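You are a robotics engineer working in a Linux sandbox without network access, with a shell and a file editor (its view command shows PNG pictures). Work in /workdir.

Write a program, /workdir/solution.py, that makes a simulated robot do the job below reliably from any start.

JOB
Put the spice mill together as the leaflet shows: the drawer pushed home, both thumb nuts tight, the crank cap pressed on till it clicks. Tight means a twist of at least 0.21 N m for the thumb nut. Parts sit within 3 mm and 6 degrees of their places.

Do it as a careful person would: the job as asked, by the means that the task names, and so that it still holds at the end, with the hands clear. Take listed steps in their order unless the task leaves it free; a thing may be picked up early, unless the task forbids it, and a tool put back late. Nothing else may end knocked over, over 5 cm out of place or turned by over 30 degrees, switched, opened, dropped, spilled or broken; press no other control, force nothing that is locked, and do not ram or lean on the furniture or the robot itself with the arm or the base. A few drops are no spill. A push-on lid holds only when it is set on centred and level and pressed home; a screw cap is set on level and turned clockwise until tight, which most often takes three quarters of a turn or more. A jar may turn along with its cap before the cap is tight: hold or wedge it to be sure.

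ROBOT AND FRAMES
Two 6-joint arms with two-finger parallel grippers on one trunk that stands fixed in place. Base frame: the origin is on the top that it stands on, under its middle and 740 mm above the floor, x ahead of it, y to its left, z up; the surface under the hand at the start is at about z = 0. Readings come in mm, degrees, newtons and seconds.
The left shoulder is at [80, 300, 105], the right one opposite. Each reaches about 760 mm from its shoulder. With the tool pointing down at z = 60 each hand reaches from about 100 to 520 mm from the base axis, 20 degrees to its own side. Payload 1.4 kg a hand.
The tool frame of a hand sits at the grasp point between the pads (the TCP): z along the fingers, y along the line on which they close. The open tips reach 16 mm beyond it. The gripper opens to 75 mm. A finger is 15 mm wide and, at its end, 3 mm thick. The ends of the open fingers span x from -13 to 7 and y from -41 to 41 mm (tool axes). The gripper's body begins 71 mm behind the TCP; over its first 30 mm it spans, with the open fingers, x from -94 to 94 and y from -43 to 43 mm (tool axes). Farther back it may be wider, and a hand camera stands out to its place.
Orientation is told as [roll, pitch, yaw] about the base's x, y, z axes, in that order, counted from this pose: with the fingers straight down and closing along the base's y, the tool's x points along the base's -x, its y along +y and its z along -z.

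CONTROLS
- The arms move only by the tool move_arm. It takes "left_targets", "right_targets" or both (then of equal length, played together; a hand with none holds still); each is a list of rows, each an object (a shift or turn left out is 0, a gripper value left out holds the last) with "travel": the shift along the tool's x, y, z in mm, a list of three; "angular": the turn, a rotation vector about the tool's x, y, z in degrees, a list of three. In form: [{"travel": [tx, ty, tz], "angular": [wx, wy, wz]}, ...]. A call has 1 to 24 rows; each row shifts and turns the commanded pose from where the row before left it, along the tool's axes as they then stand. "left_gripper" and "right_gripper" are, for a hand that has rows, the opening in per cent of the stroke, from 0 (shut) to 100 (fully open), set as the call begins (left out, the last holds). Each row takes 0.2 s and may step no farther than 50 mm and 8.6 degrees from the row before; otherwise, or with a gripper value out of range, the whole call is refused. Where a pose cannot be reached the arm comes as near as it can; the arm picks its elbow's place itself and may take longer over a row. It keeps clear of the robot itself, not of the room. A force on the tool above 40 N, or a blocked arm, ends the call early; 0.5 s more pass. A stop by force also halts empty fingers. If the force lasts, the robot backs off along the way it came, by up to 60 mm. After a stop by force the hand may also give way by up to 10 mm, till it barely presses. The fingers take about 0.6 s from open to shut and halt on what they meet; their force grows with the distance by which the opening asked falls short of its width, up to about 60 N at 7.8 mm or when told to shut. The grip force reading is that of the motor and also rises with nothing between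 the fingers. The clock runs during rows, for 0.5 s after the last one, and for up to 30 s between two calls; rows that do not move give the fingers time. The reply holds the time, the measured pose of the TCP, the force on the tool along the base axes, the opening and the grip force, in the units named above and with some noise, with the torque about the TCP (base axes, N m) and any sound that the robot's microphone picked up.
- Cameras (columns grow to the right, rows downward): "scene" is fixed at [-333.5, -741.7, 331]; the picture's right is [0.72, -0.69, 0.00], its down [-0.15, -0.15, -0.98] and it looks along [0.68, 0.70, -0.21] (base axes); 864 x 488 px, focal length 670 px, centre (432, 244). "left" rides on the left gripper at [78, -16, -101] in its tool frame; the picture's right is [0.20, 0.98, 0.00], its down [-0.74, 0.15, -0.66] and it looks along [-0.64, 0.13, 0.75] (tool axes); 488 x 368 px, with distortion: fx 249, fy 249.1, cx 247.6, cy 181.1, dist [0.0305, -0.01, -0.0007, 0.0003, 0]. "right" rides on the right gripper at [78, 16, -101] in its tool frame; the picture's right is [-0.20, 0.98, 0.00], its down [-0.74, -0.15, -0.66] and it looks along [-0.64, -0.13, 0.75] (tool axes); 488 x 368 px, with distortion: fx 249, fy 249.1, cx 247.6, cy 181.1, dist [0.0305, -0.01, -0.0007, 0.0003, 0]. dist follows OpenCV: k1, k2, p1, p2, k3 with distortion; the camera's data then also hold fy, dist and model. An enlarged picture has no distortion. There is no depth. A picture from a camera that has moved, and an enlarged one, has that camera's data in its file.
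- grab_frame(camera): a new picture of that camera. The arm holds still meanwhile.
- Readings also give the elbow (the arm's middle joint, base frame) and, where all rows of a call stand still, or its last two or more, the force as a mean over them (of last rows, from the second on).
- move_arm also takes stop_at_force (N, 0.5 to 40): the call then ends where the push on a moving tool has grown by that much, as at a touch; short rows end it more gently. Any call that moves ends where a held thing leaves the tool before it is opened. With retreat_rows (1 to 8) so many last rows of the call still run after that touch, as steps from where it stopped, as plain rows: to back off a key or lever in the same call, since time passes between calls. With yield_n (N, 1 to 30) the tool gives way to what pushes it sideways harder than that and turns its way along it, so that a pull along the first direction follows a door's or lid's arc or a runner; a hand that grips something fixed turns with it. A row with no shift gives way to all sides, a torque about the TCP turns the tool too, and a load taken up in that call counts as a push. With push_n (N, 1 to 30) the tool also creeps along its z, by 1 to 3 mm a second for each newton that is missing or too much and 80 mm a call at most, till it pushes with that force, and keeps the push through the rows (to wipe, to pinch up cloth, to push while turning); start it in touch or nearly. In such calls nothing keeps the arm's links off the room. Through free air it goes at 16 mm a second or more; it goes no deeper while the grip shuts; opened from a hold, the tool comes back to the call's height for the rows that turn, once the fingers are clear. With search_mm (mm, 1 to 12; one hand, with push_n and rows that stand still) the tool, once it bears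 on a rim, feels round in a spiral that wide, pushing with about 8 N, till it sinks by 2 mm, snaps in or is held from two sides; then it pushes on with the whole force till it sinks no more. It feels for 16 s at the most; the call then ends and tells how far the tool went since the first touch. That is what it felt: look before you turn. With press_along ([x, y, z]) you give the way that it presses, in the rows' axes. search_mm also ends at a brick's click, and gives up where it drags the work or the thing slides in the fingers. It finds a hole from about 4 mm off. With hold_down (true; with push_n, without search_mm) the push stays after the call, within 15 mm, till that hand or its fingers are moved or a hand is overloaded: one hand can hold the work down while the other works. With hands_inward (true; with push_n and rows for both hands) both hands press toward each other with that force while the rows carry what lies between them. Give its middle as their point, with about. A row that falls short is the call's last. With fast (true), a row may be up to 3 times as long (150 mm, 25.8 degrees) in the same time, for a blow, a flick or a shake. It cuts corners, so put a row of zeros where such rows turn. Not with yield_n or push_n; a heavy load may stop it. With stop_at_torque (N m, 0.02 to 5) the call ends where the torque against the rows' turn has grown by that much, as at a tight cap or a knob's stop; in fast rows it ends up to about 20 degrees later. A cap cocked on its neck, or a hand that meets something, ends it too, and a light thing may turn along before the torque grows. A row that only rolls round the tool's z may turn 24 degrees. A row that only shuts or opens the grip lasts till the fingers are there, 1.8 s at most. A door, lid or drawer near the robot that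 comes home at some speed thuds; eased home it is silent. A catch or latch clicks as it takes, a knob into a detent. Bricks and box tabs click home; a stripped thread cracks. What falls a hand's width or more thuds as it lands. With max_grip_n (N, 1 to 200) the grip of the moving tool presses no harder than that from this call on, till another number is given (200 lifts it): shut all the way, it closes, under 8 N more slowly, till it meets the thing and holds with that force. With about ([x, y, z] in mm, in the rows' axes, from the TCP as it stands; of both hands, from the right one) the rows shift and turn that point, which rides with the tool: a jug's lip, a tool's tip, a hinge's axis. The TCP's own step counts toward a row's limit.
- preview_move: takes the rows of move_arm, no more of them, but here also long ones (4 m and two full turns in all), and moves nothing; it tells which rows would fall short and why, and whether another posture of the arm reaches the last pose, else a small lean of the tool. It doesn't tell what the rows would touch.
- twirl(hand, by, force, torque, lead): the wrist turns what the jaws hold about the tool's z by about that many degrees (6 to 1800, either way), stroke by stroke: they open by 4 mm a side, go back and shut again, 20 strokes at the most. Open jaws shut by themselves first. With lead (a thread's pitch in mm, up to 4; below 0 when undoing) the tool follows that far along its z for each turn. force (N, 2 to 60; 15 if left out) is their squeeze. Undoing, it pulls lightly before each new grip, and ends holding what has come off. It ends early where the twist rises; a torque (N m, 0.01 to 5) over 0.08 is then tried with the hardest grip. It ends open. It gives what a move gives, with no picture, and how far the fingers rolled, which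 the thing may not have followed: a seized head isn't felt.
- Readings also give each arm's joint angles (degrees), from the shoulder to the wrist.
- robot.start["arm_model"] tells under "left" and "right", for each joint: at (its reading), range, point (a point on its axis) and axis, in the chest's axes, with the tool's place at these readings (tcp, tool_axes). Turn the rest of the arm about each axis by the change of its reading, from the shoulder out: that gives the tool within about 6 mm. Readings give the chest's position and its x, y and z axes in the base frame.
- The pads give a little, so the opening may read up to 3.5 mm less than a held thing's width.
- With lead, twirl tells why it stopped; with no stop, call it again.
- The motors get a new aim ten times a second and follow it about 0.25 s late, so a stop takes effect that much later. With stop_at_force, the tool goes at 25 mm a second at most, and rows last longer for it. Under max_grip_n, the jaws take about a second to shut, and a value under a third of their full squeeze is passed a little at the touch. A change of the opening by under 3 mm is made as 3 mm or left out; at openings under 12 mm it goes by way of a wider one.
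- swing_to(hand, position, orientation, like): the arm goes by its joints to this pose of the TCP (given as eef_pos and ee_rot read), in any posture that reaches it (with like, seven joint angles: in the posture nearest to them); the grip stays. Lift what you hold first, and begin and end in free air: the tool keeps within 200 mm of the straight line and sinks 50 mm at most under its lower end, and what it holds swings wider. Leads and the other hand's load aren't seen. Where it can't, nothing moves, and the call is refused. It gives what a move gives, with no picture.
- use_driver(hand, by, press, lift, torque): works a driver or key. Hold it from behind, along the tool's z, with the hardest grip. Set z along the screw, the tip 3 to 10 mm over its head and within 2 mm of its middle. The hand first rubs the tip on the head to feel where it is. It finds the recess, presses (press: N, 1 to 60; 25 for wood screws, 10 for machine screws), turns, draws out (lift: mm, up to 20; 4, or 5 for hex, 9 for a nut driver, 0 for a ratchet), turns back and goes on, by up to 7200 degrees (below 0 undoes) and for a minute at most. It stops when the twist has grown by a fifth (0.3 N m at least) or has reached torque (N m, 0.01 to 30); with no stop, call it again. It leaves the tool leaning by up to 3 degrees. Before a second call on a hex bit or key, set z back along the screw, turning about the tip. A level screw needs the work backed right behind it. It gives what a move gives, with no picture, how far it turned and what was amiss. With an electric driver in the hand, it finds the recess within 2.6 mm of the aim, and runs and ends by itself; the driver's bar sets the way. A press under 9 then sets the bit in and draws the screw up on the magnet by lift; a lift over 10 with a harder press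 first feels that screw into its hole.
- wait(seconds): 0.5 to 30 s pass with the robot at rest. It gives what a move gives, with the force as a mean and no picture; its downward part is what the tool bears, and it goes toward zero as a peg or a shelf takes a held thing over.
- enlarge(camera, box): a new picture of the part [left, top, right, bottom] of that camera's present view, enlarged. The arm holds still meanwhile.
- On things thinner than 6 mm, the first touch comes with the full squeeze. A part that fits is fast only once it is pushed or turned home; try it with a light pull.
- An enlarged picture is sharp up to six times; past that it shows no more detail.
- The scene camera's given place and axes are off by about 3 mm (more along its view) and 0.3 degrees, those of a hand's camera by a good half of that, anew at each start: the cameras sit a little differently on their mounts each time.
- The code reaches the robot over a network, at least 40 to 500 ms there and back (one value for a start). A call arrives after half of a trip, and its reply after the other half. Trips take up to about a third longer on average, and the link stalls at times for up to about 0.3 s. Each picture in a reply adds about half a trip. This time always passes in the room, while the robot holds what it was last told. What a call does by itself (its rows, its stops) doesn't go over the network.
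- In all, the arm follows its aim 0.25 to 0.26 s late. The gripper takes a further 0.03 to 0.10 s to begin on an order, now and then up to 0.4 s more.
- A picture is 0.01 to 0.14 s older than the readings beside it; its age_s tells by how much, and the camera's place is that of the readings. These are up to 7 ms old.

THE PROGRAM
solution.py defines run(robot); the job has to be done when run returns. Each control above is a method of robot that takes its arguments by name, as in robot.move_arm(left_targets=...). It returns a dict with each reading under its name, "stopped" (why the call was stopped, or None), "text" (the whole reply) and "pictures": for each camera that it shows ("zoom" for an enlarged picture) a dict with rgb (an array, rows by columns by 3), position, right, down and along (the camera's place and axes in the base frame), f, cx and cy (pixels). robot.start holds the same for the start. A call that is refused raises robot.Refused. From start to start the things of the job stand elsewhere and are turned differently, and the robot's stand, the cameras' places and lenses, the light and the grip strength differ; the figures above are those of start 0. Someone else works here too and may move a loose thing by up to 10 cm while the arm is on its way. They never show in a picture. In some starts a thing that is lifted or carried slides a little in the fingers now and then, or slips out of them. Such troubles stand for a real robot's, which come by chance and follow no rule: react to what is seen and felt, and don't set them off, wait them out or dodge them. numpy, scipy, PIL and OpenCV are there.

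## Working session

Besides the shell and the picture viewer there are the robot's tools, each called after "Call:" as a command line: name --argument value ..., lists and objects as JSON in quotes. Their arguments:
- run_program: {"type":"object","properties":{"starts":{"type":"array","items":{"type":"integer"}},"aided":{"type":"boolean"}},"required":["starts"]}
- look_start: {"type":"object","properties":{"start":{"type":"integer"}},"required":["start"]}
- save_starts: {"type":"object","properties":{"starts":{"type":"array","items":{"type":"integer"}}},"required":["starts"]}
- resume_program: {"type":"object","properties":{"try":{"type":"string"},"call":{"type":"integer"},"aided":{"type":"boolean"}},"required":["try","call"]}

Start 0 reads:
clock: 0.0
left_eef_pos: [305.0, 296.6, 121.3]
left_ee_rot: [-0.2, 0.1, 0.1]
left_force: [-0.7, 0.2, -0.7]
left_ft_torque: [-0.01, 0.01, -0.01]
left_finger_gap: 75.1
left_finger_force: 0.0
left_joint angles: [0.5, 3.8, 0.0, 101.5, 74.8, 89.8, 0.6]
left_elbow: [97.1, 300.0, 367.9]
right_eef_pos: [397.2, -295.9, 123.8]
right_ee_rot: [0.4, 1.0, -0.1]
right_force: [-0.2, 0.6, 0.1]
right_ft_torque: [0.01, 0.0, 0.02]
right_finger_gap: 75.1
right_finger_force: 0.0
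right_joint angles: [0.5, 25.5, 0.0, 73.7, 81.8, 89.6, 0.6]
right_elbow: [194.0, -299.0, 343.0]
chest position: [-0.2, -0.1, 105.0]
chest axes: [[1.0, 0.0, 0.0], [0.0, 1.0, 0.0], [0.0, 0.0, 1.0]]
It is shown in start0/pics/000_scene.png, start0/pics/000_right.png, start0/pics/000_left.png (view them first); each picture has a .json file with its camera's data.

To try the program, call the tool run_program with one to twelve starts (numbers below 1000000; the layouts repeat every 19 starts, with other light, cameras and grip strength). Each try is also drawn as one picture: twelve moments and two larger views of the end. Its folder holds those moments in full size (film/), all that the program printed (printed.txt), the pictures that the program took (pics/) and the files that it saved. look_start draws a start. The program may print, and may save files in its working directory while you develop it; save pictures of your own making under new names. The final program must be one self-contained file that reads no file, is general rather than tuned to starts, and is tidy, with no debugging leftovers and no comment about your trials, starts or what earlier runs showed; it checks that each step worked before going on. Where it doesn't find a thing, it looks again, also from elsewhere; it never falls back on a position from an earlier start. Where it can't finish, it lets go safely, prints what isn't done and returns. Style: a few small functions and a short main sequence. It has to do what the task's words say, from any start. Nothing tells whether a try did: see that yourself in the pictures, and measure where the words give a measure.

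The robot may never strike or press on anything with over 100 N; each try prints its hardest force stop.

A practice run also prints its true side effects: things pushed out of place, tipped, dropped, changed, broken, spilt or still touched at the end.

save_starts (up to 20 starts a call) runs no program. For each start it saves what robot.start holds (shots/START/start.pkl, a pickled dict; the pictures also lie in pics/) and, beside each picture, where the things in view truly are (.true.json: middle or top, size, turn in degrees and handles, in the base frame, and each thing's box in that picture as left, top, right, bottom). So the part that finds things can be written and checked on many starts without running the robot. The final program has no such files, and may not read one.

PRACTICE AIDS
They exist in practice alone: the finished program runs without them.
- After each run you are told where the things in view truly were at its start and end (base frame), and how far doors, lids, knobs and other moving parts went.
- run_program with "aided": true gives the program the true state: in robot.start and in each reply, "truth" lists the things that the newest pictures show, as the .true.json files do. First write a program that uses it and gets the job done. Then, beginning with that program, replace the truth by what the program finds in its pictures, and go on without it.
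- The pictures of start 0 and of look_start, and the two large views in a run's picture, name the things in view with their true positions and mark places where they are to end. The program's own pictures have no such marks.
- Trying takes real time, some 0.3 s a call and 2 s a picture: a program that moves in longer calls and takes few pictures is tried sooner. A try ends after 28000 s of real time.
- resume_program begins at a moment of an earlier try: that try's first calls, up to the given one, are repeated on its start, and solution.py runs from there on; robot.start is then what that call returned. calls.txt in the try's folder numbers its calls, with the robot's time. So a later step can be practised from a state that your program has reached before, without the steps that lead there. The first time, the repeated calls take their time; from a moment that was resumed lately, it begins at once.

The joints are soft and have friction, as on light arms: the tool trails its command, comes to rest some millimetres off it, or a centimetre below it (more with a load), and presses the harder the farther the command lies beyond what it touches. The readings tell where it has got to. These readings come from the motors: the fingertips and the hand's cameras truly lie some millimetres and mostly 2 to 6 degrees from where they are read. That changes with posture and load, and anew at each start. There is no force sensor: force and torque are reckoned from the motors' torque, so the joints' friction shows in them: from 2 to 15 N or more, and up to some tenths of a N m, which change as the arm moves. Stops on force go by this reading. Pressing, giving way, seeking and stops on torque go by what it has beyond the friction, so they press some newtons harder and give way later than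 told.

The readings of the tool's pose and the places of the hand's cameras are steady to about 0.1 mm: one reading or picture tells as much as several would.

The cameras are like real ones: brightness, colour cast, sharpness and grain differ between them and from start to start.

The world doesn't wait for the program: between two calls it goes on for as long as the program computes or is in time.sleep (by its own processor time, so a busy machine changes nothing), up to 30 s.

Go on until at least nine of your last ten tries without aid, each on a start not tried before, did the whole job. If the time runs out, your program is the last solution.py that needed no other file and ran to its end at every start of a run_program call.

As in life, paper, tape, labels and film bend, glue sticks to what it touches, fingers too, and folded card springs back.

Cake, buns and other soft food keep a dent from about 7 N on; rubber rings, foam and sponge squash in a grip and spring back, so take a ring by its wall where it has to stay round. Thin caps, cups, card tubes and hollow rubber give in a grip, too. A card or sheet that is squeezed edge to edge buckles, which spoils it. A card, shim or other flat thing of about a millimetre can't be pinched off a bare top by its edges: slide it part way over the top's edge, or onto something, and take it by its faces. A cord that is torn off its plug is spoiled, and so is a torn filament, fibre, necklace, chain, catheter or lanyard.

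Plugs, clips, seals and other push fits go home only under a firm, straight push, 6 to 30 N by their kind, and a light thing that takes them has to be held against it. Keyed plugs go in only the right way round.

```bash
cd /workdir; ls -laR . | head -50; nproc; free -g; python3 -c "import cv2, scipy, numpy; print(cv2.__version__, scipy.__version__, numpy.__version__)"; pip list 2>/dev/null
```

```text
.:
total 16
drwxr-xr-x  4 agent agent 4096 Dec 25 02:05 .
drwxr-xr-x 22 root  root  4096 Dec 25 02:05 ..
drwxr-xr-x  2 agent agent 4096 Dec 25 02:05 pics
drwxr-xr-x  3 agent agent 4096 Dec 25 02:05 start0

./pics:
total 8
drwxr-xr-x 2 agent agent 4096 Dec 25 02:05 .
drwxr-xr-x 4 agent agent 4096 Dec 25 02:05 ..

./start0:
total 12
drwxr-xr-x 3 agent agent 4096 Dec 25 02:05 .
drwxr-xr-x 4 agent agent 4096 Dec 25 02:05 ..
drwxr-xr-x 2 agent agent 4096 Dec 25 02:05 pics

./start0/pics:
total 1076
drwxr-xr-x 2 agent agent   4096 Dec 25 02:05 .
drwxr-xr-x 3 agent agent   4096 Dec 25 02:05 ..
-rw-r--r-- 1 agent agent    273 Jan  1  1970 000_left.json
-rw-r--r-- 1 agent agent 215853 Jan  1  1970 000_left.png
-rw-r--r-- 1 agent agent    274 Jan  1  1970 000_right.json
-rw-r--r-- 1 agent agent 250208 Jan  1  1970 000_right.png
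-rw-r--r-- 1 agent agent    197 Jan  1  1970 000_scene.json
-rw-r--r-- 1 agent agent 606475 Jan  1  1970 000_scene.png
2
               total        used        free      shared  buff/cache   available
Mem:               3           0           3           0           0           3
Swap:              0           0           0
4.12.0 1.16.1 2.3.5
```

View /workdir/start0/pics/000_scene.png

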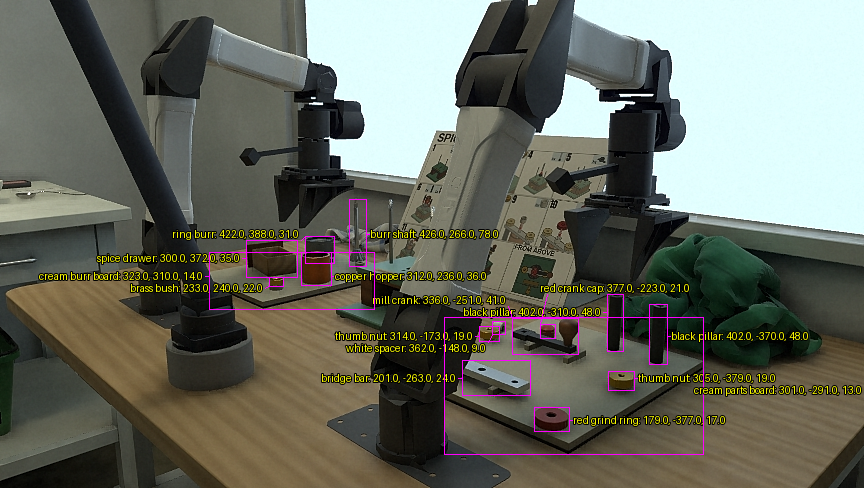

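View /workdir/start0/pics/000_right.png

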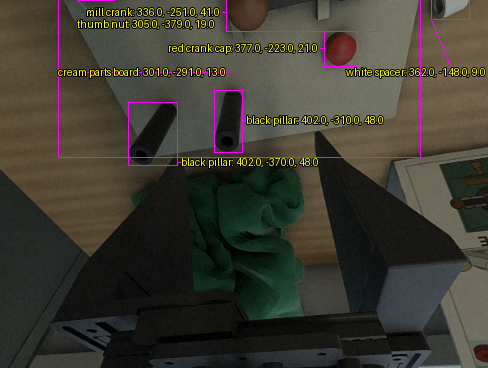

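View /workdir/start0/pics/000_left.png

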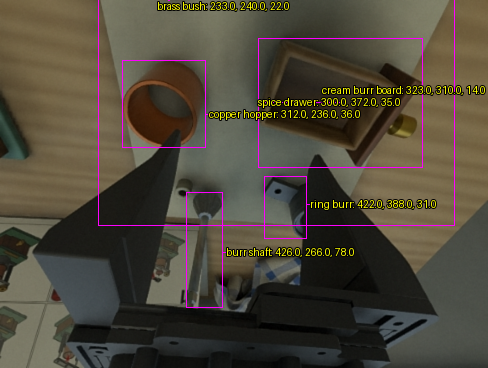

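Call:
save_starts --starts '[0,1,2,3,4,5,6,7,8,9,10,11,12,13,14,15,16,17,18]'

```text
shots/0: start.pkl, pics/000_scene.true.json, pics/000_right.true.json, pics/000_left.true.json
shots/1: start.pkl, pics/000_scene.true.json, pics/000_right.true.json, pics/000_left.true.json
shots/2: start.pkl, pics/000_scene.true.json, pics/000_right.true.json, pics/000_left.true.json
shots/3: start.pkl, pics/000_scene.true.json, pics/000_right.true.json, pics/000_left.true.json
shots/4: start.pkl, pics/000_scene.true.json, pics/000_right.true.json, pics/000_left.true.json
shots/5: start.pkl, pics/000_scene.true.json, pics/000_right.true.json, pics/000_left.true.json
shots/6: start.pkl, pics/000_scene.true.json, pics/000_right.true.json, pics/000_left.true.json
shots/7: start.pkl, pics/000_scene.true.json, pics/000_right.true.json, pics/000_left.true.json
shots/8: start.pkl, pics/000_scene.true.json, pics/000_right.true.json, pics/000_left.true.json
shots/9: start.pkl, pics/000_scene.true.json, pics/000_right.true.json, pics/000_left.true.json
shots/10: start.pkl, pics/000_scene.true.json, pics/000_right.true.json, pics/000_left.true.json
shots/11: start.pkl, pics/000_scene.true.json, pics/000_right.true.json, pics/000_left.true.json
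shots/12: start.pkl, pics/000_scene.true.json, pics/000_right.true.json, pics/000_left.true.json
shots/13: start.pkl, pics/000_scene.true.json, pics/000_right.true.json, pics/000_left.true.json
shots/14: start.pkl, pics/000_scene.true.json, pics/000_right.true.json, pics/000_left.true.json
shots/15: start.pkl, pics/000_scene.true.json, pics/000_right.true.json, pics/000_left.true.json
shots/16: start.pkl, pics/000_scene.true.json, pics/000_right.true.json, pics/000_left.true.json
shots/17: start.pkl, pics/000_scene.true.json, pics/000_right.true.json, pics/000_left.true.json
shots/18: start.pkl, pics/000_scene.true.json, pics/000_right.true.json, pics/000_left.true.json
```

```bash
cd /workdir; cat start0/pics/*.json; ls -R shots | head -40; cat shots/0/pics/*scene*.true.json
```

```text
{"position": [227.9, 280.7, 223.2], "right": [-0.2064, 0.9785, -0.0029], "down": [0.7392, 0.1578, 0.6546], "along": [0.6411, 0.1329, -0.7559], "f": 249.0, "cx": 247.6, "cy": 181.1, "fy": 249.1, "dist": [0.0305, -0.01, -0.0007, 0.0003, 0], "model": "radial", "age_s": 0.033}{"position": [321.2, -280.7, 226.8], "right": [0.2029, 0.9792, 0.0031], "down": [0.7491, -0.1573, 0.6434], "along": [0.6305, -0.1281, -0.7655], "f": 249.0, "cx": 247.6, "cy": 181.1, "fy": 249.1, "dist": [0.0305, -0.01, -0.0007, 0.0003, 0], "model": "radial", "age_s": 0.026}{"position": [-333.5, -741.7, 331.0], "right": [0.7209, -0.6931, 0.0], "down": [-0.1472, -0.1531, -0.9772], "along": [0.6773, 0.7044, -0.2123], "f": 670.4, "cx": 432.0, "cy": 244.0, "age_s": 0.019}shots:
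0
1
10
11
12
13
14
15
16
17
18
2
3
4
5
6
7
8
9

shots/0:
pics
start.pkl

shots/0/pics:
000_left.json
000_left.png
000_left.true.json
000_right.json
000_right.png
000_right.true.json
000_scene.json
000_scene.png
000_scene.true.json

shots/1:
pics
start.pkl

{"time_s": 0.0, "things": [{"name": "spice drawer", "centre": [300.0, 372.0, 35.0], "size": [72.0, 122.0, 46.0], "yaw": 169.0, "tilt": 0, "foot_top_z": [12.0, 58.0], "box": [246, 240, 297, 277]}, {"name": "brass bush", "centre": [233.0, 240.0, 22.0], "size": [24.0, 23.0, 17.0], "yaw": -90.0, "tilt": 0, "foot_top_z": [13.0, 30.0], "box": [269, 277, 283, 286]}, {"name": "burr shaft", "centre": [426.0, 266.0, 78.0], "size": [32.0, 32.0, 132.0], "yaw": -151.0, "tilt": 0, "foot_top_z": [12.0, 145.0], "box": [349, 199, 366, 266]}, {"name": "ring burr", "centre": [422.0, 388.0, 31.0], "size": [120.0, 58.0, 38.0], "yaw": -109.0, "tilt": 0, "foot_top_z": [12.0, 50.0], "box": [305, 236, 334, 263]}, {"name": "copper hopper", "centre": [312.0, 236.0, 36.0], "size": [51.0, 51.0, 48.0], "yaw": -38.0, "tilt": 0, "foot_top_z": [12.0, 60.0], "box": [301, 252, 331, 285]}, {"name": "black pillar", "centre": [402.0, -310.0, 48.0], "size": [16.0, 15.0, 72.0], "yaw": -89.0, "tilt": 0, "foot_top_z": [12.0, 85.0], "box": [607, 294, 623, 351]}, {"name": "black pillar", "centre": [402.0, -370.0, 48.0], "size": [16.0, 15.0, 72.0], "yaw": -89.0, "tilt": 0, "foot_top_z": [12.0, 85.0], "box": [649, 304, 667, 364]}, {"name": "bridge bar", "centre": [201.0, -263.0, 24.0], "size": [120.0, 22.0, 8.0], "yaw": -89.0, "tilt": 0, "foot_top_z": [20.0, 28.0], "box": [462, 360, 530, 395]}, {"name": "white spacer", "centre": [362.0, -148.0, 9.0], "size": [18.0, 17.0, 14.0], "yaw": -163.0, "tilt": 90, "foot_top_z": [-4.0, 21.0], "box": [492, 321, 505, 334]}, {"name":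 "red grind ring", "centre": [179.0, -377.0, 17.0], "size": [34.0, 32.0, 9.0], "yaw": -174.0, "tilt": 0, "foot_top_z": [12.0, 21.0], "box": [534, 407, 569, 431]}, {"name": "mill crank", "centre": [336.0, -251.0, 41.0], "size": [92.0, 24.0, 42.0], "yaw": -89.0, "tilt": 0, "foot_top_z": [20.0, 62.0], "box": [512, 318, 578, 354]}, {"name": "thumb nut", "centre": [314.0, -173.0, 19.0], "size": [28.0, 27.0, 14.0], "yaw": 163.0, "tilt": 0, "foot_top_z": [12.0, 26.0], "box": [479, 326, 499, 341]}, {"name": "thumb nut", "centre": [305.0, -379.0, 19.0], "size": [28.0, 27.0, 14.0], "yaw": -165.0, "tilt": 0, "foot_top_z": [12.0, 26.0], "box": [608, 371, 634, 390]}, {"name": "red crank cap", "centre": [377.0, -223.0, 21.0], "size": [20.0, 20.0, 17.0], "yaw": -68.0, "tilt": 0, "foot_top_z": [12.0, 29.0], "box": [540, 324, 555, 338]}, {"name": "cream burr board", "centre": [323.0, 310.0, 14.0], "size": [240.0, 290.0, 28.0], "yaw": -90.0, "tilt": 0, "foot_top_z": [0.0, 28.0], "box": [209, 252, 374, 309]}, {"name": "cream parts board", "centre": [301.0, -291.0, 13.0], "size": [240.0, 290.0, 26.0], "yaw": -89.0, "tilt": 0, "foot_top_z": [0.0, 26.0], "box": [444, 317, 703, 454]}]}
```

```bash
cd /workdir; cat > tt.py <<'E'
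import json,glob
for s in range(19):
    th={}
    for c in ['scene','left','right']:
        for t in json.load(open(f'shots/{s}/pics/000_{c}.true.json'))['things']:
            th[(t['name'],tuple(t['centre']))]=t
    print('---',s)
    for k,t in sorted(th.items()):
        print('  ',t['name'],t['centre'],t['size'],t['yaw'],t['tilt'],t['foot_top_z'],{a:b for a,b in t.items() if a not in('name','centre','size','yaw','tilt','foot_top_z','box')} or '')
E
python3 tt.py | head -100
python3 -c "
from PIL import Image
ims=[Image.open(f'shots/{s}/pics/000_scene.png') for s in range(19)]
for k in range(0,19,6):
    W=Image.new('RGB',(864*2,488*3))
    for i,im in enumerate(ims[k:k+6]): W.paste(im,((i%2)*864,(i//2)*488))
    W.save(f'/tmp/sc{k}.png')
"
```

```text
--- 0
   black pillar [402.0, -370.0, 48.0] [16.0, 15.0, 72.0] -89.0 0 [12.0, 85.0] 
   black pillar [402.0, -310.0, 48.0] [16.0, 15.0, 72.0] -89.0 0 [12.0, 85.0] 
   brass bush [233.0, 240.0, 22.0] [24.0, 23.0, 17.0] -90.0 0 [13.0, 30.0] 
   bridge bar [201.0, -263.0, 24.0] [120.0, 22.0, 8.0] -89.0 0 [20.0, 28.0] 
   burr shaft [426.0, 266.0, 78.0] [32.0, 32.0, 132.0] -151.0 0 [12.0, 145.0] 
   copper hopper [312.0, 236.0, 36.0] [51.0, 51.0, 48.0] -38.0 0 [12.0, 60.0] 
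   cream burr board [323.0, 310.0, 14.0] [240.0, 290.0, 28.0] -90.0 0 [0.0, 28.0] 
   cream parts board [301.0, -291.0, 13.0] [240.0, 290.0, 26.0] -89.0 0 [0.0, 26.0] 
   mill crank [336.0, -251.0, 41.0] [92.0, 24.0, 42.0] -89.0 0 [20.0, 62.0] 
   red crank cap [377.0, -223.0, 21.0] [20.0, 20.0, 17.0] -68.0 0 [12.0, 29.0] 
   red grind ring [179.0, -377.0, 17.0] [34.0, 32.0, 9.0] -174.0 0 [12.0, 21.0] 
   ring burr [422.0, 388.0, 31.0] [120.0, 58.0, 38.0] -109.0 0 [12.0, 50.0] 
   spice drawer [300.0, 372.0, 35.0] [72.0, 122.0, 46.0] 169.0 0 [12.0, 58.0] 
   thumb nut [305.0, -379.0, 19.0] [28.0, 27.0, 14.0] -165.0 0 [12.0, 26.0] 
   thumb nut [314.0, -173.0, 19.0] [28.0, 27.0, 14.0] 163.0 0 [12.0, 26.0] 
   white spacer [362.0, -148.0, 9.0] [18.0, 17.0, 14.0] -163.0 90 [-4.0, 21.0] 
--- 1
   black pillar [423.0, -270.0, 48.0] [16.0, 15.0, 72.0] -90.0 0 [12.0, 85.0] 
   black pillar [423.0, -210.0, 48.0] [16.0, 15.0, 72.0] -90.0 0 [12.0, 85.0] 
   brass bush [227.0, 275.0, 11.0] [24.0, 23.0, 17.0] 174.0 90 [-5.0, 28.0] 
   bridge bar [223.0, -160.0, 24.0] [120.0, 22.0, 8.0] -90.0 0 [20.0, 28.0] 
   burr shaft [409.0, 386.0, 78.0] [32.0, 32.0, 132.0] -149.0 0 [12.0, 145.0] 
   copper hopper [323.0, 350.0, 36.0] [51.0, 51.0, 48.0] -90.0 0 [12.0, 60.0] 
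   cream burr board [323.0, 410.0, 14.0] [240.0, 290.0, 28.0] -90.0 0 [0.0, 28.0] 
   cream parts board [323.0, -190.0, 13.0] [240.0, 290.0, 26.0] -90.0 0 [0.0, 26.0] 
   mill crank [358.0, -150.0, 41.0] [92.0, 24.0, 42.0] -90.0 0 [20.0, 62.0] 
   red crank cap [312.0, -100.0, 21.0] [20.0, 20.0, 17.0] 148.0 0 [12.0, 29.0] 
   red grind ring [117.0, -178.0, 5.0] [34.0, 32.0, 9.0] 123.0 0 [0.0, 9.0] 
   ring burr [396.0, 544.0, 29.0] [120.0, 58.0, 38.0] 68.0 10 [-1.0, 59.0] 
   spice drawer [283.0, 467.0, 35.0] [72.0, 122.0, 46.0] -16.0 0 [12.0, 58.0] 
   thumb nut [358.0, -61.0, 13.0] [28.0, 27.0, 14.0] -162.0 55 [-7.0, 32.0] 
   thumb nut [364.0, -247.0, 19.0] [28.0, 27.0, 14.0] 87.0 0 [12.0, 26.0] 
   white spacer [349.0, -288.0, 19.0] [18.0, 17.0, 14.0] 172.0 0 [12.0, 26.0] 
--- 2
   black pillar [470.0, -186.0, 48.0] [16.0, 15.0, 72.0] -89.0 0 [12.0, 85.0] 
   black pillar [471.0, -246.0, 48.0] [16.0, 15.0, 72.0] -89.0 0 [12.0, 85.0] 
   bridge bar [269.0, -139.0, 24.0] [120.0, 22.0, 8.0] -89.0 0 [20.0, 28.0] 
   burr shaft [374.0, 403.0, 78.0] [32.0, 32.0, 132.0] -46.0 0 [12.0, 145.0] 
   copper hopper [403.0, 278.0, 33.0] [51.0, 51.0, 48.0] 9.0 27 [-2.0, 68.0] 
   cream burr board [373.0, 410.0, 14.0] [240.0, 290.0, 28.0] -90.0 0 [0.0, 28.0] 
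   cream parts board [370.0, -167.0, 13.0] [240.0, 290.0, 26.0] -89.0 0 [0.0, 26.0] 
   mill body [371.0, 110.0, 87.0] [144.0, 157.0, 175.0] -90.0 0 [0.0, 175.0] 
   mill crank [404.0, -127.0, 41.0] [92.0, 24.0, 42.0] -89.0 0 [20.0, 62.0] 
   red crank cap [386.0, -203.0, 21.0] [20.0, 20.0, 17.0] -121.0 0 [12.0, 29.0] 
   red grind ring [220.0, -182.0, 14.0] [34.0, 32.0, 9.0] 155.0 39 [-3.0, 31.0] 
   ring burr [409.0, 537.0, 30.0] [120.0, 58.0, 38.0] 130.0 12 [-2.0, 63.0] 
   spice drawer [259.0, 404.0, 35.0] [72.0, 122.0, 46.0] 86.0 0 [12.0, 58.0] 
   thumb nut [343.0, -205.0, 19.0] [28.0, 27.0, 14.0] 77.0 0 [12.0, 26.0] 
   thumb nut [407.0, -262.0, 19.0] [28.0, 27.0, 14.0] 121.0 0 [12.0, 26.0] 
   white spacer [478.0, -283.0, 19.0] [18.0, 17.0, 14.0] 52.0 0 [12.0, 26.0] 
--- 3
   black pillar [465.0, -434.0, 48.0] [16.0, 15.0, 72.0] -90.0 0 [12.0, 85.0] 
   black pillar [465.0, -374.0, 48.0] [16.0, 15.0, 72.0] -90.0 0 [12.0, 85.0] 
   brass bush [244.0, 164.0, 21.0] [24.0, 23.0, 17.0] 32.0 0 [12.0, 29.0] 
   bridge bar [265.0, -325.0, 24.0] [120.0, 22.0, 8.0] -90.0 0 [20.0, 28.0] 
   burr shaft [504.0, 207.0, 78.0] [32.0, 32.0, 132.0] 145.0 0 [12.0, 145.0] 
   copper hopper [358.0, 142.0, 36.0] [51.0, 51.0, 48.0] 109.0 0 [12.0, 60.0] 
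   cream burr board [368.0, 251.0, 14.0] [240.0, 290.0, 28.0] -87.0 0 [0.0, 28.0] 
   cream parts board [365.0, -355.0, 13.0] [240.0, 290.0, 26.0] -90.0 0 [0.0, 26.0] 
   mill crank [400.0, -314.0, 41.0] [92.0, 24.0, 42.0] -90.0 0 [20.0, 62.0] 
   red crank cap [308.0, -456.0, 21.0] [20.0, 20.0, 17.0] 112.0 0 [12.0, 29.0] 
   red grind ring [216.0, -303.0, 15.0] [34.0, 32.0, 9.0] -52.0 43 [-4.0, 34.0] 
   ring burr [454.0, 339.0, 31.0] [120.0, 58.0, 38.0] 116.0 0 [12.0, 50.0] 
   spice drawer [311.0, 249.0, 35.0] [72.0, 122.0, 46.0] -173.0 0 [12.0, 58.0] 
   thumb nut [447.0, -298.0, 19.0] [28.0, 27.0, 14.0] -18.0 0 [12.0, 26.0] 
   thumb nut [479.0, -247.0, 19.0] [28.0, 27.0, 14.0] 161.0 0 [12.0, 26.0] 
   white spacer [365.0, -446.0, 19.0] [18.0, 17.0, 14.0] 159.0 0 [12.0, 26.0] 
--- 4
   black pillar [473.0, -370.0, 48.0] [16.0, 15.0, 72.0] -90.0 0 [12.0, 85.0] 
   black pillar [473.0, -310.0, 48.0] [16.0, 15.0, 72.0] -90.0 0 [12.0, 85.0] 
   brass bush [209.0, 224.0, 9.0] [24.0, 23.0, 17.0] -64.0 0 [0.0, 17.0] 
   bridge bar [273.0, -260.0, 24.0] [120.0, 22.0, 8.0] -90.0 0 [20.0, 28.0] 
   burr shaft [499.0, 265.0, 78.0] [32.0, 32.0, 132.0] -157.0 0 [12.0, 145.0] 
   copper hopper [493.0, 197.0, 36.0] [51.0, 51.0, 48.0] 156.0 0 [12.0, 60.0] 
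   cream burr board [372.0, 311.0, 14.0] [240.0, 290.0, 28.0] -92.0 0 [0.0, 28.0] 
   cream parts board [373.0, -290.0, 13.0] [240.0, 290.0, 26.0] -90.0 0 [0.0, 26.0] 
   mill crank [408.0, -250.0, 41.0] [92.0, 24.0, 42.0] -90.0 0 [20.0, 62.0] 
   red crank cap [341.0, -172.0, 21.0] [20.0, 20.0, 17.0] -168.0 0 [12.0, 29.0] 
   red grind ring [196.0, -417.0, 5.0] [34.0, 32.0, 9.0] -156.0 0 [0.0, 9.0] 
   ring burr [480.0, 366.0, 31.0] [120.0, 58.0, 38.0] -146.0 0 [12.0, 50.0] 
   spice drawer [243.0, 359.0, 35.0] [72.0, 122.0, 46.0] -159.0 0 [12.0, 58.0] 
   thumb nut [427.0, -325.0, 19.0] [28.0, 27.0, 14.0] -168.0 0 [12.0, 26.0] 
   thumb nut [495.0, -419.0, 13.0] [28.0, 27.0, 14.0] -170.0 50 [-4.0, 30.0] 
   white spacer [326.0, -274.0, 19.0] [18.0, 17.0, 14.0] 159.0 0 [12.0, 26.0] 
--- 5
   black pillar [473.0, -270.0, 48.0] [16.0, 15.0, 72.0] -90.0 0 [12.0, 85.0] 
   black pillar [473.0, -210.0, 48.0] [16.0, 15.0, 72.0] -90.0 0 [12.0, 85.0] 
   brass bush [229.0, 304.0, 21.0] [24.0, 23.0, 17.0] -174.0 0 [12.0, 29.0] 
   burr shaft [434.0, 283.0, 66.0] [32.0, 32.0, 132.0] 95.0 0 [0.0, 133.0] 
   copper hopper [373.0, 350.0, 36.0] [51.0, 51.0, 48.0] -90.0 0 [12.0, 60.0] 
   cream burr board [373.0, 410.0, 14.0] [240.0, 290.0, 28.0] -90.0 0 [0.0, 28.0] 
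   cream parts board [373.0, -190.0, 13.0] [240.0, 290.0, 26.0] -90.0 0 [0.0, 26.0] 
   mill body [371.0, 110.0, 87.0] [144.0, 157.0, 175.0] -90.0 0 [0.0, 175.0] 
   mill crank [408.0, -150.0, 41.0] [92.0, 24.0, 42.0] -90.0 0 [20.0, 62.0] 
   red crank cap [368.0, -106.0, 21.0] [20.0, 20.0, 17.0] 84.0 0 [12.0, 29.0] 
   red grind ring [175.0, -165.0, 5.0] [34.0, 32.0, 9.0] 48.0 0 [0.0, 9.0] 
   ring burr [507.0, 445.0, 31.0] [120.0, 58.0, 38.0] -115.0 0 [12.0, 50.0] 
   spice drawer [328.0, 474.0, 35.0] [72.0, 122.0, 46.0] 111.0 0 [12.0, 58.0] 
   thumb nut [461.0, -148.0, 19.0] [28.0, 27.0, 14.0] -137.0 0 [12.0, 26.0] Traceback (most recent call last):
  File "/workdir/tt.py", line 9, in <module>
    print('  ',t['name'],t['centre'],t['size'],t['yaw'],t['tilt'],t['foot_top_z'],{a:b for a,b in t.items() if a not in('name','centre','size','yaw','tilt','foot_top_z','box')} or '')
                                     ~^^^^^^^^
KeyError: 'size'
```

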